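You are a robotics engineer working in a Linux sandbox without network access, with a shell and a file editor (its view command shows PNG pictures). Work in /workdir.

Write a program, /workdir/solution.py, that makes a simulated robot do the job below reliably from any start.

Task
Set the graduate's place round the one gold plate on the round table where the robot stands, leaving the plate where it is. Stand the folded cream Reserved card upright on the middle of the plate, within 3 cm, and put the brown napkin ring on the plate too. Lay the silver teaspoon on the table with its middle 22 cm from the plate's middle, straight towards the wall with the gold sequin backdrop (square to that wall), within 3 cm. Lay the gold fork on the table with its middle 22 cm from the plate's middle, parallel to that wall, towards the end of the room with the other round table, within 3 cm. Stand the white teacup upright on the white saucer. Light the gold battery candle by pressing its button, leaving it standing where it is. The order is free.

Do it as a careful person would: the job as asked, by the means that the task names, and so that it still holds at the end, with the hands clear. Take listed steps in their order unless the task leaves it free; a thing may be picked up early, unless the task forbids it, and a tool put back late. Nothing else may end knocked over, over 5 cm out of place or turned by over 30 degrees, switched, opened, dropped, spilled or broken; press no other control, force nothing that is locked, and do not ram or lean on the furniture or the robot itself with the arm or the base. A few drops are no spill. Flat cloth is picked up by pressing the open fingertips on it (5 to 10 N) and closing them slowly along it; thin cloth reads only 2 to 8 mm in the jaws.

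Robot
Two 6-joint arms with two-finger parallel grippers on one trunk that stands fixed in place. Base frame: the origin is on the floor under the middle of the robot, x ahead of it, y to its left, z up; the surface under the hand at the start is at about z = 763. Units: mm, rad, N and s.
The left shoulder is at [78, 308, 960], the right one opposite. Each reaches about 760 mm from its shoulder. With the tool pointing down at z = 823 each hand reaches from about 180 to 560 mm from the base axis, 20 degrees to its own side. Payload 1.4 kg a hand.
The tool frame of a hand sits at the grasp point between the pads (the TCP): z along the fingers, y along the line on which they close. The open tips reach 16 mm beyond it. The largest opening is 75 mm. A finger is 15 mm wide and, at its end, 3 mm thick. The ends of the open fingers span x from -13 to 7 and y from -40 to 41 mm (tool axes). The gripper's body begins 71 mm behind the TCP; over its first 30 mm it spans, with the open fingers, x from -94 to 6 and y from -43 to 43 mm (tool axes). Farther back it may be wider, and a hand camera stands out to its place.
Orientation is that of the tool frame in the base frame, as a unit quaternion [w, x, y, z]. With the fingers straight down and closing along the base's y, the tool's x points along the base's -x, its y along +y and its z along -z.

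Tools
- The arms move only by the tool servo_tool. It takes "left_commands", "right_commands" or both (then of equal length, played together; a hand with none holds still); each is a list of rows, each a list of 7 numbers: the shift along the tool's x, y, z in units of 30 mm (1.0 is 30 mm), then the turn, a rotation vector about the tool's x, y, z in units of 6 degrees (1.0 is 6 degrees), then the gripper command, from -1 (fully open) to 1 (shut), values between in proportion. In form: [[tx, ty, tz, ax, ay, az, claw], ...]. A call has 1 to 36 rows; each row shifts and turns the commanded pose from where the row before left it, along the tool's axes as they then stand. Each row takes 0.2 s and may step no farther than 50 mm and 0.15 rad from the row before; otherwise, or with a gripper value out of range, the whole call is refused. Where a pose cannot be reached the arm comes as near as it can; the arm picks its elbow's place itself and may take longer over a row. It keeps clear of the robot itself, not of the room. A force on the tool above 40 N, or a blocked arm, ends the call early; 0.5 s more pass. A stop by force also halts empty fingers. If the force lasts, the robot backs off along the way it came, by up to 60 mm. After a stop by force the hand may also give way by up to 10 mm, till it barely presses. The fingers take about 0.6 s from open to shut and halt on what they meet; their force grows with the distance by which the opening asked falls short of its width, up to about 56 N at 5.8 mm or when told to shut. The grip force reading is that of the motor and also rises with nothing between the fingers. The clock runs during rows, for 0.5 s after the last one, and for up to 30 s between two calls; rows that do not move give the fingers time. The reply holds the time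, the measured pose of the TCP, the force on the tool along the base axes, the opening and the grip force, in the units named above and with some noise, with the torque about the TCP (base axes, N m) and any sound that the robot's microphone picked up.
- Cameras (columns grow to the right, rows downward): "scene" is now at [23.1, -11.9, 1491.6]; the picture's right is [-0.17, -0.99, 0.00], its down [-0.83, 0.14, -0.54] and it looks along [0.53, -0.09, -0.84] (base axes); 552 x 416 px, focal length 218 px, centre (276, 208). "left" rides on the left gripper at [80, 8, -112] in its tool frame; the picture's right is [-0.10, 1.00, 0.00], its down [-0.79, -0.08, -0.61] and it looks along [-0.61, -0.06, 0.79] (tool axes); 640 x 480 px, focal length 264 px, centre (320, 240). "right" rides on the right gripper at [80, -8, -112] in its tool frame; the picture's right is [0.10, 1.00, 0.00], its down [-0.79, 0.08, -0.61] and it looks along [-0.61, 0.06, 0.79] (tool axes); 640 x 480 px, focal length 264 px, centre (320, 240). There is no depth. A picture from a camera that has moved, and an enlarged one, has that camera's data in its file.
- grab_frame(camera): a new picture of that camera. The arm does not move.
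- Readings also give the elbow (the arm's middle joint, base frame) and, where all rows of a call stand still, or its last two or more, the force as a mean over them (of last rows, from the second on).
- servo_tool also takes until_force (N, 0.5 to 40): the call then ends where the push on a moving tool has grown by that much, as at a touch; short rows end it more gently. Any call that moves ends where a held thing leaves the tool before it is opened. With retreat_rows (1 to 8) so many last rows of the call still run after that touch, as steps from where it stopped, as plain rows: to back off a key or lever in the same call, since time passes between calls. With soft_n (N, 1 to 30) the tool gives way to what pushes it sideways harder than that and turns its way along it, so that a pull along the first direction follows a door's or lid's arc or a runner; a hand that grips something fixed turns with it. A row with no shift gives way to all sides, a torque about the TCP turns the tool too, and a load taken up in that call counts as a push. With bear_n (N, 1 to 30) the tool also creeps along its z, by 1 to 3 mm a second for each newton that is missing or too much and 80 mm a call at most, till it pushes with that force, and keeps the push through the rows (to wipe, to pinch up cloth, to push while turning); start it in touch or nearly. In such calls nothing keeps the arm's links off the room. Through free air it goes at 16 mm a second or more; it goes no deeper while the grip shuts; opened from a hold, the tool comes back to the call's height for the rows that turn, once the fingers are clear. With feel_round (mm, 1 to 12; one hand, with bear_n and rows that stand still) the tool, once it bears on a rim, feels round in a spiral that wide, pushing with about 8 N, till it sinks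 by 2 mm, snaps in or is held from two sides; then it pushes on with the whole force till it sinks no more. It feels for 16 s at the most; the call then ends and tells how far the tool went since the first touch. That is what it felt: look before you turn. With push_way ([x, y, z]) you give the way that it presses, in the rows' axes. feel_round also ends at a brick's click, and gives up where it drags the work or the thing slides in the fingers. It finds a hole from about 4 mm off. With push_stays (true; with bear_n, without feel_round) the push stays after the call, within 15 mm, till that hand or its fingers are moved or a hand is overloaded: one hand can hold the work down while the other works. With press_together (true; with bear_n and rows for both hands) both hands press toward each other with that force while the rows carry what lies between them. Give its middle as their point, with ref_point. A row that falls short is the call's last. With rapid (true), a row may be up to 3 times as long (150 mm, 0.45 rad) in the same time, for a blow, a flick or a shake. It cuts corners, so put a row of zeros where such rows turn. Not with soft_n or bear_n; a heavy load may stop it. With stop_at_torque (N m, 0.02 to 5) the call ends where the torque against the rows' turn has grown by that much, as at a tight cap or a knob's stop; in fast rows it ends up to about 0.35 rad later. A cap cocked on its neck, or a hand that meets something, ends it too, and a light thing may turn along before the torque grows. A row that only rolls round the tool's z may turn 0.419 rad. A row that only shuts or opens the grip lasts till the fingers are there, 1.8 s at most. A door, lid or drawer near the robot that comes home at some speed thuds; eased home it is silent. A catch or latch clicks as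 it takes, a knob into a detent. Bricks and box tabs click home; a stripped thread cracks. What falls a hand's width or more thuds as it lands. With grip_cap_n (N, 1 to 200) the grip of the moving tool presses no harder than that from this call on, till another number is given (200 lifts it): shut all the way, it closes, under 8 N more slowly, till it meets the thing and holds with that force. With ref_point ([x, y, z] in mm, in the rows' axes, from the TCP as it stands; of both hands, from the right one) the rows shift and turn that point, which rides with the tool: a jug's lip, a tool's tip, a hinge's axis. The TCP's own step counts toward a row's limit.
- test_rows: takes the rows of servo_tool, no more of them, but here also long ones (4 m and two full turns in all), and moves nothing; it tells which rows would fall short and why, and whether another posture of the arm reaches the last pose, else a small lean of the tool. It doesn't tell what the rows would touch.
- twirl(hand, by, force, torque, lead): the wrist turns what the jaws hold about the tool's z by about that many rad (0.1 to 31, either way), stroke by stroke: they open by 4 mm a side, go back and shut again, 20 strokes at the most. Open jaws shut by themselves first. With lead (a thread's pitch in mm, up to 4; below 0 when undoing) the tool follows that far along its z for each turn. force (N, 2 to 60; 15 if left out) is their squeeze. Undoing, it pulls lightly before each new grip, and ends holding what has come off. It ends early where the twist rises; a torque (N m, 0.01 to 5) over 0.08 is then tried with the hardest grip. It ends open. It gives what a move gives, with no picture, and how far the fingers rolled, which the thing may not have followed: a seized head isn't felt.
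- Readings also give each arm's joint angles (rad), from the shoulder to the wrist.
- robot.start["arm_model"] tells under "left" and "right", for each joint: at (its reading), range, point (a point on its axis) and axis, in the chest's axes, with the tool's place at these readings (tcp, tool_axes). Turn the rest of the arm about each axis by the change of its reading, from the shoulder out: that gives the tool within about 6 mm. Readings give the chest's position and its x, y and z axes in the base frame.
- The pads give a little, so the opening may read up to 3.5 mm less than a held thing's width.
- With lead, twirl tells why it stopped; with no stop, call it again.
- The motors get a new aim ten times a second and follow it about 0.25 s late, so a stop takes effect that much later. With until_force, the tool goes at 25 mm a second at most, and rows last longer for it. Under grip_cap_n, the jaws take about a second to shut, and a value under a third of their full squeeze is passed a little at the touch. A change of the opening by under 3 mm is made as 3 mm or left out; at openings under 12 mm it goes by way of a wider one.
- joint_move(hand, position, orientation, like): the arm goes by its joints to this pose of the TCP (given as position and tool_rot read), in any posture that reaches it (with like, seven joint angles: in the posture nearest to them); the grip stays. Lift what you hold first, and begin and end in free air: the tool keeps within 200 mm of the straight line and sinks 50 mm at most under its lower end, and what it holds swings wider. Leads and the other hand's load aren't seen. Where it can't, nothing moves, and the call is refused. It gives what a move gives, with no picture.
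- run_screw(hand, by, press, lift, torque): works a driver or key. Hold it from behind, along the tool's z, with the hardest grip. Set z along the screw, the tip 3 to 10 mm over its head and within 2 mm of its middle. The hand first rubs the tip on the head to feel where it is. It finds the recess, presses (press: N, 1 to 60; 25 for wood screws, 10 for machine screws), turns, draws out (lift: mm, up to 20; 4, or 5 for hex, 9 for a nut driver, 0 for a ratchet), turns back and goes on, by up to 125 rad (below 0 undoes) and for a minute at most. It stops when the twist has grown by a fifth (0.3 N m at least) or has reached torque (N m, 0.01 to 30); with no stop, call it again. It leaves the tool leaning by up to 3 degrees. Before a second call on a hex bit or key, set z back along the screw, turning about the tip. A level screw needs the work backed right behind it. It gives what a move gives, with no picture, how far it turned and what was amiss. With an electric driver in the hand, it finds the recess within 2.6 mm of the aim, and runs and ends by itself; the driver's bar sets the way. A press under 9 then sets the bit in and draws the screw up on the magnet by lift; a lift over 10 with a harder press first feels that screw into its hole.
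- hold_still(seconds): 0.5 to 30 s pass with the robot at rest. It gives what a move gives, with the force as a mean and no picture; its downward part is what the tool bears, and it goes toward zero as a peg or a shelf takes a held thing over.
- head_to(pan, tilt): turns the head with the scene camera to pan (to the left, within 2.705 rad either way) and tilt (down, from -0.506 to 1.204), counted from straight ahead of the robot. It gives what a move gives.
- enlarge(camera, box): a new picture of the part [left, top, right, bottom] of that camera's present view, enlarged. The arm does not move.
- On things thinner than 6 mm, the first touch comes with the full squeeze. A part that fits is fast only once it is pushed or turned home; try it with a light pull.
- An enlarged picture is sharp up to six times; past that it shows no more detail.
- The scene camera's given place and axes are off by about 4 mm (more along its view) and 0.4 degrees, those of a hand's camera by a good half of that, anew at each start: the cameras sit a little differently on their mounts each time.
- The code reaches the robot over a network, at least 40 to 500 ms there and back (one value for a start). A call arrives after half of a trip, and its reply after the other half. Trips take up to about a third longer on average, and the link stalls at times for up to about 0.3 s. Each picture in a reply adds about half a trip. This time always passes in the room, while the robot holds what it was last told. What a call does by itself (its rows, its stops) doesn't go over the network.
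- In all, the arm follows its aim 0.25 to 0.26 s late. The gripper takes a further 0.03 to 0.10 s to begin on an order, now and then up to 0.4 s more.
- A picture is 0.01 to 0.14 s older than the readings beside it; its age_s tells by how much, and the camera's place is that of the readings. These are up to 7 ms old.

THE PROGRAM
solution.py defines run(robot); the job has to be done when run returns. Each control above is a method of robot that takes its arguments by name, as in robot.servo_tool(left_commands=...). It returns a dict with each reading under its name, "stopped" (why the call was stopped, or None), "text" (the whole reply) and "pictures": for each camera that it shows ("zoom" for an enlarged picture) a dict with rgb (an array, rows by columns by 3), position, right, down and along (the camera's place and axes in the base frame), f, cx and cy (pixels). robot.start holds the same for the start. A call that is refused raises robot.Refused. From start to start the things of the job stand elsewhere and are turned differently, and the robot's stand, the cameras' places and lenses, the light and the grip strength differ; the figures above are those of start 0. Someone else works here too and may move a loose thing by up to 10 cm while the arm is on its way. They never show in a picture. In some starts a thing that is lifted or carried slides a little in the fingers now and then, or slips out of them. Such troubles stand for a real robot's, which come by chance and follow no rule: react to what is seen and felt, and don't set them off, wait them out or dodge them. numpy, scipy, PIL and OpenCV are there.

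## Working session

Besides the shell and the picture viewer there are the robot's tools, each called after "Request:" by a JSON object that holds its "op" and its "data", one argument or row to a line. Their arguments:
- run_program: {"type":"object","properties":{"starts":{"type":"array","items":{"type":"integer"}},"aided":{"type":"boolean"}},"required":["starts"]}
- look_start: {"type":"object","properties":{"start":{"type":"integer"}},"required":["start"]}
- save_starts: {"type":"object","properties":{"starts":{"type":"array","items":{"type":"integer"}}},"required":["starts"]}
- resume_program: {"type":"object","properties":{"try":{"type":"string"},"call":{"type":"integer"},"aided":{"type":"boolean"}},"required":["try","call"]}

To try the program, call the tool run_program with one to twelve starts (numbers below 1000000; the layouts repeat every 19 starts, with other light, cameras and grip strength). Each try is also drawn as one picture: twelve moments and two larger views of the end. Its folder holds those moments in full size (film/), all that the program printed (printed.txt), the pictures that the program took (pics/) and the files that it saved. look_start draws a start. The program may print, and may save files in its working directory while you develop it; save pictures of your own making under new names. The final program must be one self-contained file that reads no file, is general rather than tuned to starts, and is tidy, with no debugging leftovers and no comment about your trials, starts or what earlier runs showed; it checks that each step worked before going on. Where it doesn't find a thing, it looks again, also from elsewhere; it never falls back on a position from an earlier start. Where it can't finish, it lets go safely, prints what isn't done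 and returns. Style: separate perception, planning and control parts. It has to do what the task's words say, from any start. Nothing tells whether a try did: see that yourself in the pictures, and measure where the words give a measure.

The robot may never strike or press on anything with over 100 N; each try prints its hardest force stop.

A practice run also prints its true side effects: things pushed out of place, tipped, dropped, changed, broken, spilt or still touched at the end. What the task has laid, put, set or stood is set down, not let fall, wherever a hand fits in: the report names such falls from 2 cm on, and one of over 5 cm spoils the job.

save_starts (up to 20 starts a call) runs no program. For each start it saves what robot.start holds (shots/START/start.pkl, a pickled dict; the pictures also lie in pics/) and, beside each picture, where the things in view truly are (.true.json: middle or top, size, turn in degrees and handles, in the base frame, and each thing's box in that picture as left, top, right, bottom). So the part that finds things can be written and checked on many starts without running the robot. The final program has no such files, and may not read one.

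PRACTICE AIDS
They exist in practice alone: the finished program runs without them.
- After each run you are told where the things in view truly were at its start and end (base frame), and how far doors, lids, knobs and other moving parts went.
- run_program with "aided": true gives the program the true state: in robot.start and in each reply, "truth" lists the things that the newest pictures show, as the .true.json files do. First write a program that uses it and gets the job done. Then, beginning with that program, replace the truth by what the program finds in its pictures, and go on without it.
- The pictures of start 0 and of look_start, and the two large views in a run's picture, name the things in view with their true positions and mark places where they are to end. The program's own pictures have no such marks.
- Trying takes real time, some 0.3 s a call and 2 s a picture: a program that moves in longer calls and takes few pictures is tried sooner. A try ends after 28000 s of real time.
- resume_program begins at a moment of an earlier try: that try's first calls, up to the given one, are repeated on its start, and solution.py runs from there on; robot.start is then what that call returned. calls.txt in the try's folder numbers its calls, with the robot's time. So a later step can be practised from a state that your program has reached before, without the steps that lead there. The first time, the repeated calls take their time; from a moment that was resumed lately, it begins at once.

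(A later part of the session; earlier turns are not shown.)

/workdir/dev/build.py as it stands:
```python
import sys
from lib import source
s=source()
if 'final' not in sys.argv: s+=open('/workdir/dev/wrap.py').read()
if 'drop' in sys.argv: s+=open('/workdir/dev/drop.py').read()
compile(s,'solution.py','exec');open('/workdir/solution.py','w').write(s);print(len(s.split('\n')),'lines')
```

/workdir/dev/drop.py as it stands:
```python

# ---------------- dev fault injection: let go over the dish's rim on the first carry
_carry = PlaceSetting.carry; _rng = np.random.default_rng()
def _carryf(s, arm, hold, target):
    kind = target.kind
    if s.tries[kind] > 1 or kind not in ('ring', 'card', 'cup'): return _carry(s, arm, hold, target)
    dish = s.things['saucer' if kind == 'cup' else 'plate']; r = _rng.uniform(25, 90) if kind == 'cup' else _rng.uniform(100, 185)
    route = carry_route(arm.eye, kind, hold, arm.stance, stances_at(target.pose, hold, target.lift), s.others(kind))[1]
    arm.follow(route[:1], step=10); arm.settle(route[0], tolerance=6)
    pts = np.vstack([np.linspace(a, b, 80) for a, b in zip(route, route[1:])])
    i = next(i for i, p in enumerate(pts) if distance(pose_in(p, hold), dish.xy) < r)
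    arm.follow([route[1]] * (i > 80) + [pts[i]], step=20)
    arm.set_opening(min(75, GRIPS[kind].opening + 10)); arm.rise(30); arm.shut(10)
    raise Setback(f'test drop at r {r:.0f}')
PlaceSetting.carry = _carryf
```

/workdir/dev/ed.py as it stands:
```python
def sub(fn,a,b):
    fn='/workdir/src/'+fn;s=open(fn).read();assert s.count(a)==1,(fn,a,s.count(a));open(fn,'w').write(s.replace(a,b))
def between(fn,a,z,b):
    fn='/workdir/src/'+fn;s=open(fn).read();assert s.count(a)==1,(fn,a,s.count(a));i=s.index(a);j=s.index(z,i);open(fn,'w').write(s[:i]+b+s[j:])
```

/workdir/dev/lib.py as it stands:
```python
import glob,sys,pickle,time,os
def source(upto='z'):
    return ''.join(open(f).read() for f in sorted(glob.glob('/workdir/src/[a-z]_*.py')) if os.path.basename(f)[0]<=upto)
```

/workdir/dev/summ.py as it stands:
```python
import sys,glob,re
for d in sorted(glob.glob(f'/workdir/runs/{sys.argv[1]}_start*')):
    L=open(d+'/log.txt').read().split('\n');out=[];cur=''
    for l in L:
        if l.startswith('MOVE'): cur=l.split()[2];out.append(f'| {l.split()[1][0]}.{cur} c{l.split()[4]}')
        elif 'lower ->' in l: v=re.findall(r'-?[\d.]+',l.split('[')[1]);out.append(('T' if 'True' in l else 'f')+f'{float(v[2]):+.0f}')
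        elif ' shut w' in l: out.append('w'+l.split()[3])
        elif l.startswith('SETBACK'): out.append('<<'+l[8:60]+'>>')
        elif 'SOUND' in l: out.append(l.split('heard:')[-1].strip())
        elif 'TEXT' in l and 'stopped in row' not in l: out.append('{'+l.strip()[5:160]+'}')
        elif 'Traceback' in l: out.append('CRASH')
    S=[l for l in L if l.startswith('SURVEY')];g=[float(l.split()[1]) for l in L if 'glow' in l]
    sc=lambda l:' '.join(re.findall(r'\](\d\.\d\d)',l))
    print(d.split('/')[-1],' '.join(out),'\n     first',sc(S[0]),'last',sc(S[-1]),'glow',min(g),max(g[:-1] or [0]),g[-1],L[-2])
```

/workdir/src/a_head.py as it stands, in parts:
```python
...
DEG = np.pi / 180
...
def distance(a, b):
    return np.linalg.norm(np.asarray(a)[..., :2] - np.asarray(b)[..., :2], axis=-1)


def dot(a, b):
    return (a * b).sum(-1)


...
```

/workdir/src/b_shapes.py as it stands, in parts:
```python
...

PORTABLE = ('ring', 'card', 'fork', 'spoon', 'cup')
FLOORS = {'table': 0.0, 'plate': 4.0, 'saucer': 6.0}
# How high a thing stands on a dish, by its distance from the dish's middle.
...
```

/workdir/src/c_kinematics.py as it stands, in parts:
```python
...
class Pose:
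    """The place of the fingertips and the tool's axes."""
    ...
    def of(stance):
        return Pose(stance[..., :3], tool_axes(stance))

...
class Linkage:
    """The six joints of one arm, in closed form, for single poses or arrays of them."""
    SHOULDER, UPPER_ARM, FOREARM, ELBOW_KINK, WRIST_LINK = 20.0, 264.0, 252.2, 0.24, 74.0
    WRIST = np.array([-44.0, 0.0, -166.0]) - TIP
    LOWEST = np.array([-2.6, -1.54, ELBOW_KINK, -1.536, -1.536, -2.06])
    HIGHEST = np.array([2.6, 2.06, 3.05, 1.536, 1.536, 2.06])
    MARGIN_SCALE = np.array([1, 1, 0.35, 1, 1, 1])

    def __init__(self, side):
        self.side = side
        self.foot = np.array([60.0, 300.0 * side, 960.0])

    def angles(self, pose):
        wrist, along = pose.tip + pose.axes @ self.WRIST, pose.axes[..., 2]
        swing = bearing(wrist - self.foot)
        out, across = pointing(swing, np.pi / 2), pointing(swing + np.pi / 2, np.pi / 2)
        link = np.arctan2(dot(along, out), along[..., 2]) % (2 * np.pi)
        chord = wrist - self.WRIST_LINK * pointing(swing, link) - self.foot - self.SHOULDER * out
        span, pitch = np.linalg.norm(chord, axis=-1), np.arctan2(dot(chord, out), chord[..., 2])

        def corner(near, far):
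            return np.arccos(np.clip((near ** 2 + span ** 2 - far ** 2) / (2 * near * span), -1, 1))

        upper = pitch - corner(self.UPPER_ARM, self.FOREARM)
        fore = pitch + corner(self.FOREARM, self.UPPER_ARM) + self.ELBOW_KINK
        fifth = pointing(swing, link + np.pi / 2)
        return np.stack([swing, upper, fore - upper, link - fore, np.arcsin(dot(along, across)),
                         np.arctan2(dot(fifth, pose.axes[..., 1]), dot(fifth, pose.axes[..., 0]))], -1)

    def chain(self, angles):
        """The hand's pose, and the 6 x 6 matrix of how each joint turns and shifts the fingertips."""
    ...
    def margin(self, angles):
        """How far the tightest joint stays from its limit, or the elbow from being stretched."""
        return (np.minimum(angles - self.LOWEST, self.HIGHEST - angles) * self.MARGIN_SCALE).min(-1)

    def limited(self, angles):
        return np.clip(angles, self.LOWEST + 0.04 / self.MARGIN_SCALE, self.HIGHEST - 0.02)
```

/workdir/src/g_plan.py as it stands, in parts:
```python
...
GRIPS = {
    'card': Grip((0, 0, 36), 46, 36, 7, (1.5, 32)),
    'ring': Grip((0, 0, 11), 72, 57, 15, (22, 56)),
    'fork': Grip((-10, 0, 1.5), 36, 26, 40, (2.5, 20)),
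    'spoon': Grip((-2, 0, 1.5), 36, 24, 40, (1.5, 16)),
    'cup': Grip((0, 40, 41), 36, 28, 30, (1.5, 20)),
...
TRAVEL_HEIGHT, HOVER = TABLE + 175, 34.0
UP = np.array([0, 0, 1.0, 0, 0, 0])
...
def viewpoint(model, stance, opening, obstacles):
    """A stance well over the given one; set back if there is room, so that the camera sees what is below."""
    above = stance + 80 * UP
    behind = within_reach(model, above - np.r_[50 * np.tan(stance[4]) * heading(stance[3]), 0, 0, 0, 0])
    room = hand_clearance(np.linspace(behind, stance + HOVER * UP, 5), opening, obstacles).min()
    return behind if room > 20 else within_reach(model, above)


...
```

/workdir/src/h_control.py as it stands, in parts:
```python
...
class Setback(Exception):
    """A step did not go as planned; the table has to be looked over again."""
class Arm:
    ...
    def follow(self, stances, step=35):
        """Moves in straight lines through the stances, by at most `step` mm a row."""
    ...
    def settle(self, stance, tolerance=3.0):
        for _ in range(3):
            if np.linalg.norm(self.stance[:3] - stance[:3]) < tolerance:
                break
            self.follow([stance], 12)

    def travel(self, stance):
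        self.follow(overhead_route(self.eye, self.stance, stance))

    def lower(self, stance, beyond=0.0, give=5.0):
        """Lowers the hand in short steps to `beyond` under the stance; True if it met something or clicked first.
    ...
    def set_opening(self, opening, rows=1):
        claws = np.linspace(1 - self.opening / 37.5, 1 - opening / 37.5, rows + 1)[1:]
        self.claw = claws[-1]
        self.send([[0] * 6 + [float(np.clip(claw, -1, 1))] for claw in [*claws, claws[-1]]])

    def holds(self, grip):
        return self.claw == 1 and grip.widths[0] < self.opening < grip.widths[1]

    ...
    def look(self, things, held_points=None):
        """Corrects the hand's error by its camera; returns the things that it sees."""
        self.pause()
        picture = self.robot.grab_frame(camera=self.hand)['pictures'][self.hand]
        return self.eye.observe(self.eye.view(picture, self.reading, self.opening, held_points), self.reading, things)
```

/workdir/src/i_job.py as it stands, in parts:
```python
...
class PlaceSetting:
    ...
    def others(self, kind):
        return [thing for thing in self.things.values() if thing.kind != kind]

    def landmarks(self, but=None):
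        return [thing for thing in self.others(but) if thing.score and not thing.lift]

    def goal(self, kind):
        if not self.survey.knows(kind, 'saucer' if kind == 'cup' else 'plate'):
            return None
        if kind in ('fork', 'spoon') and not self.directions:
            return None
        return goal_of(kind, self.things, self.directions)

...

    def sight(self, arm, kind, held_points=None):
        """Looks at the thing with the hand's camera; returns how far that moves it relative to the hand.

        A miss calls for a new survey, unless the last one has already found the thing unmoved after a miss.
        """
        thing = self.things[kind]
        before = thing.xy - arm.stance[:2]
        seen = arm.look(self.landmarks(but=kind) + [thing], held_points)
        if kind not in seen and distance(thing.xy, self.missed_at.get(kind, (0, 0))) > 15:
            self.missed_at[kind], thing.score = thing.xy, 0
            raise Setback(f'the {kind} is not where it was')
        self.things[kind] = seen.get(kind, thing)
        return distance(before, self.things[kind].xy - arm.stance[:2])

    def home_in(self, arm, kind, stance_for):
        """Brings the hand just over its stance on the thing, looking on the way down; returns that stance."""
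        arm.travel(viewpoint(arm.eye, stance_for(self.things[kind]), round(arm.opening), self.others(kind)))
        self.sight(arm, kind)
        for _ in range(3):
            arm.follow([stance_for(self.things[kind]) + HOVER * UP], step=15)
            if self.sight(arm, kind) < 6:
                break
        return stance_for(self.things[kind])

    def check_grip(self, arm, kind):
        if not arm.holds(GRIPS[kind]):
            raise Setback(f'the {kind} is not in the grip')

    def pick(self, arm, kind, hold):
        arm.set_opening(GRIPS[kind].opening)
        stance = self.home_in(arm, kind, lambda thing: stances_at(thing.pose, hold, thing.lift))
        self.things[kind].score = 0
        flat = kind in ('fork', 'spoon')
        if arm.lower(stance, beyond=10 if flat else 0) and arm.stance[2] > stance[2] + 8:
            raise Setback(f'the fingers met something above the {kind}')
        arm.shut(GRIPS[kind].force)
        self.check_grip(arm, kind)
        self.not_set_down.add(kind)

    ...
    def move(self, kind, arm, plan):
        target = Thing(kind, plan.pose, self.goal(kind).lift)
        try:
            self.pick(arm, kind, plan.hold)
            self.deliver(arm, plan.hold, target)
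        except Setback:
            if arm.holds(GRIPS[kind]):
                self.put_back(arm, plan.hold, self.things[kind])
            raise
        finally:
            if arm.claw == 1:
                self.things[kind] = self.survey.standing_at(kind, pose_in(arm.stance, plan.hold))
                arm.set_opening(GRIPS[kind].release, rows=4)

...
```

```bash
cd /workdir/dev && python3 summ.py 016; grep -n "" ../runs/016_start46/log.txt | sed -n '/MOVE .* card/,/MOVE .* spoon/p' | cut -c1-220 | head -120
```

```text
016_start42 | l.ring c1.5 f-3 w45.2 T-2 | l.card c0.7 f-2 w15.5 <<the left arm was stopped: stopped in row 4 (left han>> | l.card c0.7 f+0 w17.2 T-1 | l.fork c0.4 T+0 w8.5 T-2 | r.spoon c0.2 T-2 w5.2 T-3 | r.cup c0.4 f+0 w3.8 T+5 click T+0 
     first 0.82 0.83 0.84 0.88 0.90 0.74 0.67 0.61 last 0.82 0.48 0.44 0.90 0.73 0.67 0.48 0.60 glow -0.2 -0.18 0.4 real 379 s
016_start43 | l.ring c2.0 f+1 w45.4 T+1 | r.card c0.7 f-3 w14.3 T+1 | l.fork c0.6 <<the fork is not where it was>> | l.fork c0.6 T+0 w8.8 T+1 | r.spoon c0.1 T-1 w5.0 T-2 | r.cup c0.5 f+1 w5.0 T+2 click T-1 
     first 0.79 0.84 0.81 0.90 0.92 0.73 0.59 0.57 last 0.79 0.47 0.25 0.93 0.82 0.59 0.44 0.61 glow -0.23 -0.21 0.37 real 365 s
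016_start44 | l.ring c1.0 f-0 w45.1 T-3 | l.card c0.4 f-1 w18.2 T-0 | l.fork c0.4 T-0 w9.1 T-1 | r.spoon c0.1 T-1 w4.9 T-2 | r.cup c0.3 f+0 w4.9 T-0 click T-0 
     first 0.81 0.84 0.87 0.89 0.90 0.73 0.61 0.54 last 0.81 0.50 0.48 0.89 0.71 0.67 0.43 0.46 glow -0.22 -0.21 0.4 real 366 s
016_start45 | l.ring c0.9 <<the ring is not where it was>> | l.ring c1.7 f-0 w44.2 T+0 | r.card c0.4 f-1 w19.0 f-5 | l.fork c0.4 T+2 w8.5 <<the left arm was stopped: stopped in row 4 (left han>> | l.fork c0.4 T+1 w8.9 <<the left arm was stopped: stopped in row 7 (left han>> | l.fork c0.4 T+1 w8.5 T+0 | r.spoon c0.1 T-1 w5.0 T-3 | r.cup c0.3 f-0 w3.2 T+2 click T+1 
     first 0.80 0.85 0.85 0.89 0.90 0.74 0.63 0.52 last 0.80 0.51 0.46 0.89 0.79 0.69 0.46 0.50 glow -0.22 -0.2 0.4 real 449 s
016_start46 | l.ring c0.7 f+1 w44.3 T+7 | r.card c1.0 f-33 w43.0 <<the card is not in the grip>> {95 ["right hand out of reach, approached as far as the arm can: row 1 (row 1: the arm can't take that pose from this posture; short by 41.0 mm and 0.157 ra} <<the right arm was stopped: stopped in row 17 (right >> | l.fork c0.4 T+1 w8.8 T-1 | r.spoon c0.1 T-4 w5.5 f-4 | r.cup c0.2 f-2 w3.9 T+0 click T+1 
     first 0.70 0.84 0.74 0.90 0.88 0.72 0.71 0.58 last 0.70 0.53 0.31 0.49 0.51 0.63 0.53 0.50 glow -0.22 0.44 0.44 real 390 s
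016_start47 | l.ring c0.7 f-0 w44.6 T-1 | r.card c0.7 f-2 w20.5 f-5 | l.fork c0.4 <<the fork is not where it was>> | l.fork c0.3 T-0 w9.0 T+1 | r.spoon c0.2 T-3 w5.3 T-2 | r.cup c0.0 f-0 w3.4 T+1 click T+2 
     first 0.54 0.80 0.70 0.87 0.82 0.71 0.71 0.60 last 0.54 0.51 0.51 0.83 0.54 0.65 0.48 0.62 glow -0.22 -0.19 0.47 real 406 s
016_start48 | l.ring c2.7 f+0 w44.8 T+0 | l.card c0.5 f-2 w17.6 T+0 | l.fork c0.5 T+2 w8.6 T+2 | r.spoon c0.2 T-2 w5.0 T-0 | r.cup c0.4 f+1 w4.0 T+4 click T+1 
     first 0.78 0.84 0.78 0.88 0.92 0.74 0.68 0.60 last 0.78 0.51 0.22 0.90 0.69 0.72 0.55 0.51 glow -0.2 -0.19 0.38 real 350 s
016_start49 | l.ring c1.7 f-1 w44.9 T+1 | l.card c0.3 f+0 w18.2 T-3 | l.fork c0.5 T+1 w8.8 T+0 | r.spoon c0.2 T-1 w5.3 T-1 | r.cup c0.3 f-1 w4.2 T+0 click T+1 
     first 0.73 0.81 0.80 0.87 0.84 0.67 0.67 0.53 last 0.73 0.52 0.41 0.91 0.74 0.66 0.52 0.57 glow -0.19 -0.18 0.39 real 373 s
016_start50 | l.ring c0.6 f-0 w45.1 T-3 | r.card c0.1 f-2 w17.0 T-2 | l.fork c0.4 T-1 w8.9 T-2 | r.spoon c0.2 T-3 w5.1 f-4 | r.cup c0.0 f+1 w4.6 T+2 click T+0 
     first 0.78 0.86 0.83 0.91 0.89 0.74 0.64 0.57 last 0.78 0.46 0.53 0.88 0.46 0.69 0.48 0.59 glow -0.2 -0.19 0.43 real 377 s
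016_start51 | l.ring c1.7 f-2 w45.2 T-3 | r.card c1.1 f-2 w17.6 T-1 | l.fork c0.6 T-1 w9.0 T+0 | r.spoon c0.1 T-2 w5.5 T-4 | r.cup c0.6 f-2 w5.1 T+2 click T-1 
     first 0.80 0.85 0.82 0.89 0.89 0.71 0.63 0.66 last 0.80 0.51 0.29 0.83 0.80 0.58 0.48 0.60 glow -0.21 -0.18 0.27 real 363 s
016_start52 | l.ring c2.8 f-6 w44.9 f-5 | l.card c0.7 f-1 w17.0 T-2 | l.fork c0.7 T+0 w8.8 T+1 | r.spoon c0.2 T-2 w5.1 T-2 | r.cup c0.4 <<the cup is not where it was>> | r.cup c0.4 f-2 w4.8 T+1 click T+0 
     first 0.80 0.84 0.79 0.88 0.91 0.72 0.64 0.55 last 0.80 0.49 0.43 0.92 0.80 0.62 0.47 0.57 glow -0.25 -0.22 0.4 real 412 s
016_start53 | l.ring c2.5 f-1 w44.9 T-1 | l.card c0.6 f+1 w19.3 T-4 | l.fork c0.5 T-1 w8.8 T-0 | r.spoon c0.2 T-2 w5.0 T-3 | r.cup c0.0 f+0 w4.8 T+2 click T+0 
     first 0.80 0.84 0.84 0.87 0.89 0.74 0.67 0.59 last 0.80 0.44 0.36 0.91 0.71 0.72 0.52 0.59 glow -0.21 -0.2 0.44 real 380 s
60:MOVE right card cost 1.0 [-4.2  0.  36.   0.  15.   0. ] [ 351.9 -169.8   10. ]
61:    82 open w 46.0
62:    83 r at [412.  50. 882.   0.  16.   1.] miss [-0.5  2.4  2.9] lead [-0.2  1.5 -1.9  0.7] m 0.20 w 46.0
63:   look 85 innov [-1.   0.6  0.1 -0.8 -2.  -6.1] candle:0.66[ 1.1 -0.6] fork:0.47[-0.1  0.4] card:0.85[-1.4 -0.4]
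64:    86 r at [425.  47. 831.   0.  15.  -0.] miss [ 0.5 -0.1 -1.8] lead [-0.1  0.7  0.3 -0.4] m 0.22 w 46.0
65:   look 88 innov [-0.1 -0.1 -0.   0.   1.4 -0.7] plate:0.00[-0.6 -1.6] candle:0.56[-0.4  2.6] fork:0.42[0.6 1.5] card:0.36[53.8 -2.3]
66:    89 r at [452.  26. 801.   1.  10.  -4.] miss [-26.3 -18.1 -31.9] lead [-0.4  1.6 -1.7  0.9] m 0.05 w 46.0
67:   look 91 innov [ 0.1 -0.2 -0.1  0.4  0.9  1.1] plate:0.00[-0.3 -0.5] candle:0.36[-0.   2.6] card:0.63[ 2.1 -1.9]
68:    92 r at [454.  27. 766.   3.   8.  -3.] miss [-26.6 -15.4 -33.2] lead [-0.5  1.   0.1  0.1] m 0.04 w 46.0
69:   lower -> False [-26.6 -15.4 -33.2]
70:    93 shut w 43.0 6.2 [454.5  27.3 765.    3.1   8.5  -3.3]
71:SETBACK the card is not in the grip
72:    94 open w 43.2
73:   TEXT 95 ["right hand out of reach, approached as far as the arm can: row 1 (row 1: the arm can't take that pose from this posture; short by 41.0 mm and 0.157 rad)"]
74:    95 r at [454.  28. 765.   3.   8.  -3.] miss [  0.1   0.  -40. ] lead [-0.5 -0.7 -0.8  9. ] m 0.04 w 43.2
75:   TEXT 96 ['stopped in row 17 (right hand): the held thing left the tool; the commanded pose is now the measured one']
76:   STOP 96 stopped in row 17 (right hand): the held thing left the tool; the commanded pose is now the measured one
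77:SETBACK the right arm was stopped: stopped in row 17 (right hand): the held thing left the tool; the commanded pose is now the measured one
78:    98 r at [ 150. -550.  983.  -68.   15.   -0.] miss [ 0.4 -0.4 -2.3] lead [-0.4 -0.9  0.4  0.6] m 0.40 w 36.3
79:   confirm 104 card 0.47 [ 527.  -221.1] -> (0.49, array([ 528.3, -220.4,  140.8]))
80:SURVEY 104 plate[ 352 -170   -7]0.70 candle[ 568 -164  180]0.84 saucer[ 602 -501    8]0.74 card[ 528 -220  141]0.49 ring[ 338 -109 -389]0.51 fork[439 231   0]0.72 cup[ 419 -614 -176]0.71 spoon[ 336 -408    0]0.58
81:   glow -0.19
82:LIT 105 False
83:MOVE left fork cost 0.4 [-12.1   0.    1.5   0.   25.    0. ] [506.6 -13.4 330. ]
84:    106 open w 37.4
85:    107 l at [400. 230. 844.  -1.  25.  -0.] miss [-3.2 -1.6 -0.7] lead [-0.   0.9 -0.3 -0.2] m 0.34 w 37.4
86:   look 109 innov [-0.5 -0.4  0.2  3.3 -1.6  9.5] candle:0.47[ 0.1 -1.4] fork:0.44[0.4 1.8]
87:    110 l at [430. 234. 799.  -0.  25.   0.] miss [3.1 1.3 0.1] lead [ 0.2  0.5 -0.4 -0.4] m 0.34 w 37.4
88:   look 112 innov [ 0.   0.5  0.  -0.4 -0.3  3.4] fork:0.54[-0.6  0.8]
89:    113 l at [423. 234. 774.  -0.  25.  -0.] miss [-3.2 -0.2 -2. ] lead [-0.2  0.7 -0.3 -0. ] m 0.32 w 37.4
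90:    114 l at [425. 234. 770.  -0.  25.  -0.] miss [-1.   0.4 -0.8] lead [-0.2  0.6 -1.  -0.4] m 0.32 w 37.4
91:    115 l at [427. 234. 765.  -0.  25.   0.] miss [ 1.   0.3 -0.3] lead [-0.2  0.6 -0.2  0.2] m 0.32 w 37.4
92:    116 l at [427. 235. 765.   0.  25.   0.] miss [1.  1.6 3.4] lead [ 0.   1.1 -0.  -0.5] m 0.32 w 37.4
93:    117 l at [427. 234. 765.  -0.  25.   0.] miss [ 0.5 -0.1  3.9] lead [-0.2  1.8  0.1 -1.1] m 0.32 w 37.4
94:    118 l at [427. 235. 764.  -0.  25.  -0.] miss [0.9 1.3 3.7] lead [-0.1  2.4  0.1 -1.6] m 0.32 w 37.4
95:   lower -> True [1.  1.4 0.7]
96:    120 shut w 8.8 36.5 [427.5 235.8 765.   -0.3  25.2   0.1]
97:    121 l at [428. 236. 789.  -0.  25.  -0.] miss [ 0.4 -0.3 -1.3] lead [-0.2 -0.9 -0.8  0.7] m 0.33 w 8.8
98:    122 l at [493.  -6. 794. -30.  25.  -0.] miss [-2.9  1.   3.5] lead [-0.2  1.3 -2.1  0.8] m 0.31 w 8.8
99:   look 124 innov [ 0.1  0.4  0.4  2.3  1.5 -1.7] plate:0.00[-0.6 -0. ]
100:    125 l at [497.  -7. 787. -30.  25.   0.] miss [0.9 0.2 0.4] lead [-0.3  1.3 -1.   0.1] m 0.31 w 8.8
101:    126 l at [494.  -8. 774. -30.  25.  -0.] miss [-2.2 -1.1 -2.5] lead [-0.1  1.  -1.  -0.1] m 0.32 w 8.8
102:    127 l at [498.  -6. 770. -30.  25.   0.] miss [ 1.6  1.4 -0.1] lead [ 0.1  1.1 -1.1  0.2] m 0.32 w 8.8
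103:    128 l at [494.  -8. 765. -30.  25.   0.] miss [-2.  -0.9 -1.1] lead [-0.1  0.9 -0.8 -0.4] m 0.32 w 8.8
104:    129 l at [498.  -8. 764. -30.  25.  -0.] miss [ 1.8 -0.9  2.9] lead [ 0.2  1.1 -0.5 -0.4] m 0.32 w 8.8
105:    130 l at [497. -11. 763. -30.  26.  -0.] miss [ 0.8 -3.3  3.4] lead [-0.1  1.4 -0.3 -0.4] m 0.32 w 8.8
106:    131 l at [498.  -8. 763. -30.  26.  -0.] miss [ 2.1 -0.9  3.6] lead [ 0.3  1.8 -0.3 -0. ] m 0.32 w 8.8
107:   lower -> True [ 2.3 -1.  -1.1]
108:    133 open w 25.6
109:    134 l at [500. -12. 804. -30.  26.  -1.] miss [ 3.  -0.6 -0.2] lead [ 0.  -0.5 -1.4  0.8] m 0.30 w 25.7
110:    135 l at [151. 553. 989.  68.  16.   0.] miss [0.9 3.4 4. ] lead [ 0.4 -0.7  0.6  0.5] m 0.37 w 25.7
111:   confirm 138 ring 0.26 [ 338.8 -104.4] -> None
112:   confirm 139 fork 0.47 [505.8 -18.7] -> (0.63, array([505.6, -18.7, -31. ]))
113:SURVEY 144 plate[ 352 -170   -7]0.70 candle[ 568 -164  180]0.84 saucer[ 602 -501    8]0.74 card[ 528 -220  141]0.49 ring[ 338 -109 -389]0.51 fork[506 -19 -31]0.63 cup[ 419 -614 -176]0.71 spoon[ 336 -408    0]0.58
114:   glow -0.18
115:LIT 145 False
116:MOVE right spoon cost 0.1 [-6.2  0.   1.5  0.  15.   0. ] [ 508.3 -324.5   20. ]
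```

View /workdir/runs/016_start46/film.png

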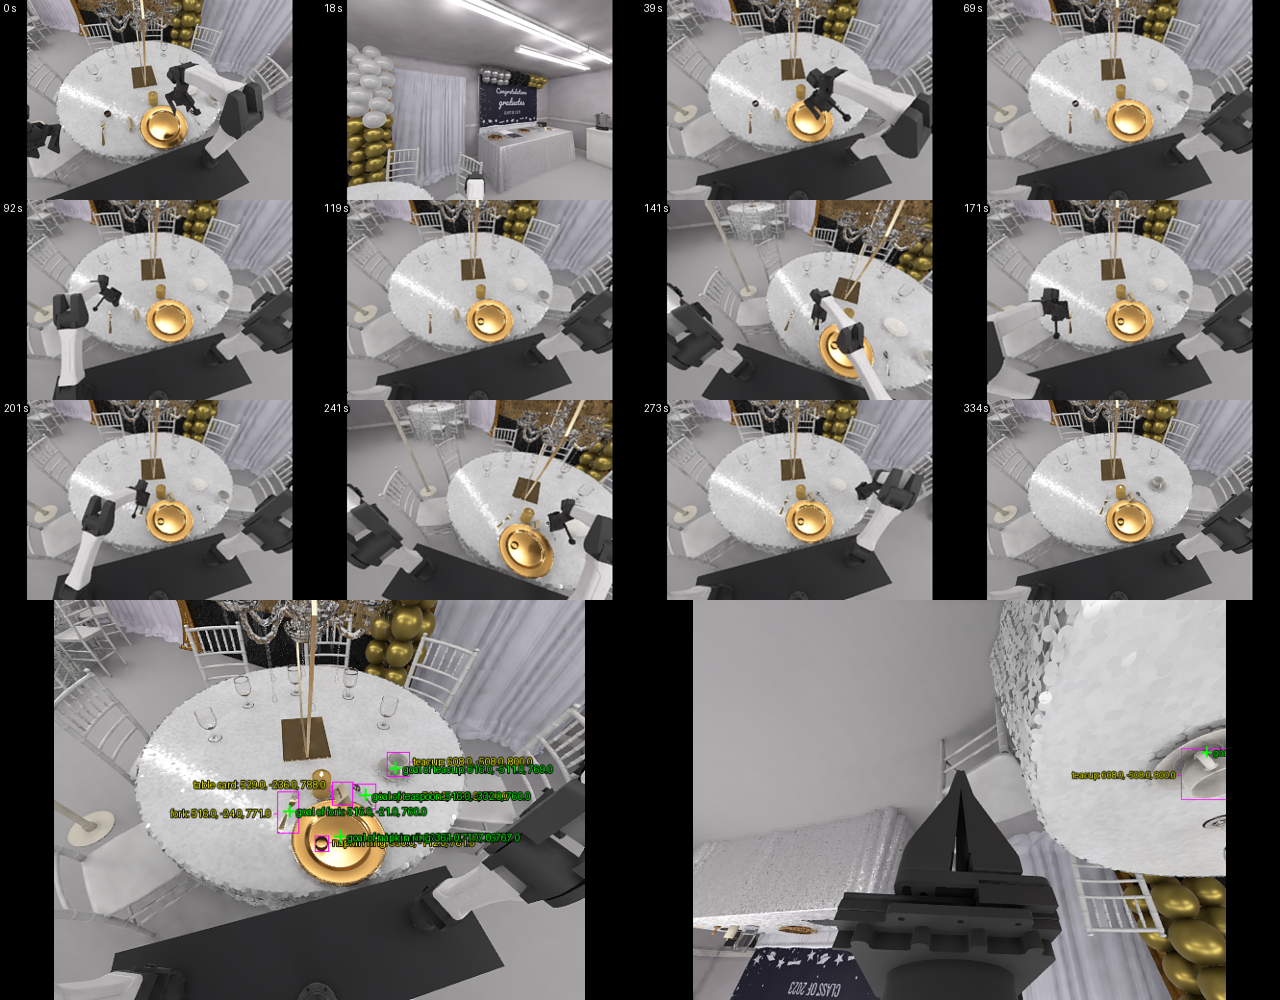

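```bash
cd /workdir/dev && tail -32 ../runs/016_start51/log.txt | cut -c1-200; echo; tail -22 ../runs/016_start49/log.txt | cut -c1-200; cat t_plan.py
```

```text
    206 r at [ 685. -513.  817.   -0.   50.   -7.] miss [ 0.3 -0.1 -1.2] lead [ 0.1 -0.4 -0.5 -1.9] m 0.27 w 5.1
    207 r at [ 685. -513.  812.   -0.   50.   -7.] miss [-0.3 -0.1 -1.1] lead [ 0.  -0.  -0.7 -1.2] m 0.29 w 5.1
    208 r at [ 686. -513.  811.   -0.   50.   -7.] miss [ 1.5 -0.4  3.3] lead [ 0.  -0.  -0.7 -1.1] m 0.28 w 5.1
    209 r at [ 687. -516.  811.   -0.   51.   -7.] miss [ 2.3 -3.6  3.7] lead [ 0.1 -0.   0.3 -1.2] m 0.28 w 5.1
    210 r at [ 689. -513.  811.    0.   51.   -7.] miss [ 3.6 -0.4  4.1] lead [0.3 0.1 0.4 0.3] m 0.28 w 5.1
   lower -> True [ 3.9 -0.   1.6]
    212 open w 28.1
    213 r at [ 696. -516.  861.   -0.   53.   -8.] miss [ 8.  -1.9  9.7] lead [ 0.3 -1.2 -0.4  0.5] m 0.26 w 28.1
    214 r at [ 152. -549.  989.  -68.   16.   -0.] miss [1.6 1.5 3.5] lead [-0.7 -0.6  0.5  0.2] m 0.35 w 28.1
   confirm 217 cup 0.44 [ 682.7 -553.2] -> (0.48, array([ 682.5, -554.1,  -89.9]))
SURVEY 217 plate[ 399 -215    0]0.80 candle[ 619 -207  178]0.85 saucer[ 682 -553    0]0.29 card[ 405 -213   -6]0.83 ring[ 415 -152 -424]0.80 fork[558 -62 -41]0.58 cup[ 682 -554  -90]0.48 spoon[ 557 -3
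   glow -0.21
LIT 218 False
    219 open w 0.0
    220 r at [ 548. -239.  943.   30.   50.   -0.] miss [ 0.3 -3.   1.9] lead [ 0.1  0.5 -0.4 -0.7] m 0.45 w 0.0
   look 222 innov [-0.4 -0.3  0.2 -1.4  0.1  1.9] plate:0.00[0.  0.5] fork:0.41[-0.6 -1.5] candle:0.53[ 2.5 -0.7]
    223 r at [ 600. -209.  896.   30.   50.   -0.] miss [-1.3 -1.6  0.6] lead [ 0.3  0.9 -0.8 -0.8] m 0.48 w 0.0
   look 225 innov [ 0.  -0.3  0.  -0.7 -0.1  0.9] plate:0.00[0.6 0.5] fork:0.51[-1.  -1.3] candle:0.51[ 0.2 -0.4]
    226 r at [ 602. -208.  872.   30.   50.   -0.] miss [ 0.5  0.1 -1.4] lead [ 0.4  0.8 -0.3  0.2] m 0.49 w 0.0
    227 r at [ 601. -207.  865.   30.   50.    0.] miss [-0.6  0.4 -3.1] lead [ 0.3  0.4 -0.3 -0.1] m 0.49 w 0.0
    228 r at [ 604. -208.  864.   30.   50.   -0.] miss [ 2.4 -0.7  3.7] lead [-0.   0.6  0.4 -0.4] m 0.49 w 0.0
    229 r at [ 604. -206.  860.   30.   50.   -0.] miss [1.7 1.4 0.2] lead [0.2 0.5 0.4 0.2] m 0.49 w 0.0
    230 r at [ 605. -207.  859.   30.   51.   -0.] miss [2.8 0.4 2.8] lead [-0.2  0.8  0.4  0.8] m 0.49 w 0.0
   SOUND 231 heard: click
    231 r at [ 603. -207.  858.   30.   50.    0.] miss [0.6 0.7 2.8] lead [-0.2  1.   0.5  1.3] m 0.49 w 0.0
   lower -> True [ 1.7  1.  -1.4]
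    233 r at [ 606. -207.  900.   30.   51.    0.] miss [ 2.6 -0.8  0.5] lead [ 0.  -1.  -0.4  0.4] m 0.46 w 0.0
    234 r at [ 150. -548.  987.  -68.   15.   -0.] miss [-0.5  2.   2.1] lead [-0.4 -0.3  0.2  0.3] m 0.35 w 0.0
SURVEY 236 plate[ 399 -215    0]0.80 candle[ 622 -208  176]0.51 saucer[ 682 -553    0]0.29 card[ 405 -213   -6]0.83 ring[ 415 -152 -424]0.80 fork[558 -62 -41]0.58 cup[ 682 -554  -90]0.48 spoon[ 557 -3
   glow 0.27
LIT 237 True
real 363 s

   confirm 212 cup 0.40 [ 650.7 -400.1] -> (0.52, array([ 650.9, -400.8, -219.8]))
SURVEY 212 plate[ 427 -106   -6]0.73 candle[644 -98 180]0.81 saucer[ 648 -399   -3]0.41 card[ 431 -106    0]0.91 ring[ 442 -181 -372]0.74 fork[584  48 -41]0.66 cup[ 651 -401 -220]0.52 spoon[ 582 -260 
   glow -0.18
LIT 213 False
    214 open w 0.0
    215 r at [ 571. -127.  942.   30.   50.   -0.] miss [-1.   0.8  0.7] lead [ 0.1  0.6 -0.3 -0.8] m 0.43 w 0.0
   look 217 innov [-0.2 -0.4 -0.1 -0.  -0.8  4. ] plate:0.00[-0.5 -0.2] fork:0.42[1.  0.1] candle:0.51[2.6 1.7]
    218 r at [624. -99. 893.  30.  50.   0.] miss [-2.1 -2.7 -1.7] lead [ 0.3  1.1 -1.3  0.3] m 0.34 w 0.0
   look 220 innov [ 0.1 -0.3  0.   0.4 -0.   1.2] plate:0.00[-0.  0.] fork:0.48[0.3 0.4] candle:0.52[-0.6 -0.2]
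    221 r at [628. -95. 875.  30.  50.  -0.] miss [2.1 1.2 2.1] lead [ 0.3  0.6  0.9 -1.3] m 0.34 w 0.0
    222 r at [626. -97. 868.  30.  50.  -0.] miss [ 0.1 -1.  -3.6] lead [-0.  -0.5  0.4 -0.7] m 0.36 w 0.0
    223 r at [626. -98. 863.  30.  50.   0.] miss [-0.1 -1.8 -0.2] lead [ 0.1  0.8  0.3 -0.7] m 0.36 w 0.0
    224 r at [626. -95. 862.  30.  50.  -0.] miss [0.  1.8 3.1] lead [ 0.2  1.   0.4 -0.8] m 0.36 w 0.0
   SOUND 225 heard: click
    225 r at [629. -96. 862.  30.  51.  -0.] miss [ 3.1 -0.1  4. ] lead [-0.2  1.2  0.5 -0.1] m 0.36 w 0.0
   lower -> True [ 3.2 -0.1  1.3]
    227 r at [631. -96. 899.  30.  51.  -0.] miss [ 1.7 -0.  -3.1] lead [-0.1 -1.  -0.1  0. ] m 0.33 w 0.0
    228 r at [ 150. -548.  988.  -68.   16.   -0.] miss [0.3 1.6 2.7] lead [-0.4 -0.3  0.6 -0.1] m 0.33 w 0.0
SURVEY 230 plate[ 427 -106   -6]0.73 candle[646 -96 182]0.52 saucer[ 648 -399   -3]0.41 card[ 431 -106    0]0.91 ring[ 442 -181 -372]0.74 fork[584  48 -41]0.66 cup[ 651 -401 -220]0.52 spoon[ 582 -260 
   glow 0.39
LIT 231 True
real 373 s
from lib import *
exec(source('g'))
from truth import poses
np.set_printoptions(precision=0,suppress=True,linewidth=220)
K={"L":HandEye(Linkage(1)),"R":HandEye(Linkage(-1))}
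for s in map(int,sys.argv[1:]):
    P=poses(s)
    if 'saucer' not in P:P['saucer']=np.array([660,-500,0.])
    P['candle'][2]=np.pi
    T={k:Thing(k,v) for k,v in P.items()};print('==',s)
    for kind in('ring','card','fork','spoon','cup'):
        t0=time.time();g=goal_of(kind,T,(-45*DEG,45*DEG));obs=[t for k,t in T.items() if k!=kind]
        res=[Thing('card',np.r_[T['plate'].xy,-45*DEG],4)] if kind=='ring' else []
        pl={h:plan_move(k,T[kind],g,obs,res) for h,k in K.items()};pl={h:p for h,p in pl.items() if p}
        if not pl:print('  ',kind,'NONE');continue
        h=min(pl,key=lambda h:pl[h].cost);p=pl[h];k=K[h]
        a,b=stances_at(T[kind].pose,p.hold,0),stances_at(p.pose,p.hold,g.lift)
        c,r=carry_route(k,kind,p.hold,a,b,obs)
        f=lambda x:x*[1,1,1,57.3,57.3,57.3]
        print(f'   {kind} {h} cost {p.cost:.1f}',f(a)[[0,1,3,4]],f(b)[[0,1,3]],'margin %.2f %.2f'%(k.margin(a),k.margin(b)),'room %.0f %.0f'%(hand_clearance(a,GRIPS[kind].opening,obs),hand_clearance(b,GRIPS[kind].opening,obs)),'route %.1f lift %.0f'%(c,r[0,2]-p.hold[2]-TABLE),r[1,:2],'%.1fs'%(time.time()-t0))
        T[kind]=Thing(kind,p.pose,g.lift)
    print('   button',[(round(c,1),f(x)[3:5]) for c,x in(button_stance(k,T['candle']) for k in K.values())])
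```

```bash
cd /workdir/dev && python3 - <<'E'
from ed import *
sub('c_kinematics.py',"""        span, pitch = np.linalg.norm(chord, axis=-1), np.arctan2(dot(chord, out), chord[..., 2])
""","""        span = np.minimum(np.linalg.norm(chord, axis=-1), self.LONGEST_SPAN)
        pitch = np.arctan2(dot(chord, out), chord[..., 2])
""")
sub('c_kinematics.py',"""    WRIST = np.array""","""    LONGEST_SPAN = UPPER_ARM + FOREARM - 0.85
    WRIST = np.array""")
sub('c_kinematics.py',"""    def angles(self, pose):
""","""    def angles(self, pose):
        \"\"\"The joint angles for the pose; one that is too far away gets the arm stretched towards it.\"\"\"
""")
sub('h_control.py',"""    def holds(self, grip):""","""    def release(self, grip):
        self.set_opening(np.clip(self.opening + 12, grip.release, 75), rows=4)

    def holds(self, grip):""")
sub('h_control.py',"""    def travel(self, stance):""","""    def check_at(self, stance):
        miss = self.stance[:3] - stance[:3]
        if miss[2] > 9 or np.linalg.norm(miss) > 15:
            raise Setback(f'the {self.hand} hand did not get to its place')

    def travel(self, stance):""")
sub('i_job.py',"arm.set_opening(GRIPS[kind].release, rows=4)","arm.release(GRIPS[kind])")
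between('i_job.py',"    def sight(self","    def check_grip",'''    def sight(self, arm, kind, held_points=None):
        """Looks at the thing with the hand's camera; returns how far that moves it relative to the hand.

        A thing that has been moved calls for a new survey. So does one that is not seen, unless the
        last survey has already found it unmoved after such a miss.
        """
        thing = self.things[kind]
        before = thing.xy - arm.stance[:2]
        seen = arm.look(self.landmarks(but=kind) + [thing], held_points).get(kind)
        self.things[kind] = seen or thing
        if seen and distance(seen.xy, thing.xy) > 15:
            seen.score = 0
            raise Setback(f'the {kind} has been moved')
        if not seen and distance(thing.xy, self.missed_at.get(kind, (0, 0))) > 15:
            self.missed_at[kind], thing.score = thing.xy, 0
            raise Setback(f'the {kind} is not where it was')
        return distance(before, self.things[kind].xy - arm.stance[:2])

    def home_in(self, arm, kind, stance_for):
        """Brings the hand just over its stance on the thing, looking on the way down; returns that stance."""
        arm.travel(viewpoint(arm.eye, stance_for(self.things[kind]), round(arm.opening), self.others(kind)))
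        self.sight(arm, kind)
        for _ in range(3):
            arm.follow([stance_for(self.things[kind]) + HOVER * UP], step=15)
            if self.sight(arm, kind) < 6:
                break
        stance = stance_for(self.things[kind])
        arm.settle(stance + HOVER * UP, tolerance=8)
        arm.check_at(stance + HOVER * UP)
        return stance

''')
sub('i_job.py',"""        flat = kind in ('fork', 'spoon')
        if arm.lower(stance, beyond=10 if flat else 0) and arm.stance[2] > stance[2] + 8:
            raise Setback(f'the fingers met something above the {kind}')
""","""        arm.lower(stance, beyond=10 if kind in CUTLERY else 0)
        arm.check_at(stance)
""")
sub('i_job.py',"if kind in ('fork', 'spoon') and not","if kind in CUTLERY and not")
sub('b_shapes.py',"""PORTABLE = ('ring', 'card', 'fork', 'spoon', 'cup')
""","""CUTLERY = ('fork', 'spoon')
PORTABLE = ('ring', 'card', *CUTLERY, 'cup')
""")
E
python3 - <<'E'
import sys; sys.path.insert(0,'/workdir/dev')
from lib import *
exec(source('c'))
L=Linkage(1)
for x in (560,600,610,620,640,680):
    s=np.array([x,300,790,0,15*DEG,0]);a=L.angles(Pose.of(s));print(x,L.margin(a).round(3),L.chain(L.limited(a))[0].stance.round(2))
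E
```

```text
560 0.296 [ 5.6e+02  3.0e+02  7.9e+02 -0.0e+00  2.6e-01  0.0e+00]
600 0.108 [ 6.0e+02  3.0e+02  7.9e+02 -0.0e+00  2.6e-01  0.0e+00]
610 0.04 [ 6.0549e+02  3.0000e+02  7.8921e+02 -0.0000e+00  2.6000e-01  0.0000e+00]
620 0.04 [ 6.0578e+02  3.0000e+02  7.8754e+02 -0.0000e+00  2.6000e-01  0.0000e+00]
640 0.04 [ 6.0632e+02  3.0000e+02  7.8439e+02 -0.0000e+00  2.6000e-01  0.0000e+00]
680 0.04 [ 6.0723e+02  3.0000e+02  7.7872e+02 -0.0000e+00  2.6000e-01  0.0000e+00]
```

```bash
cd /workdir/dev && python3 build.py
```

```text
1550 lines
```

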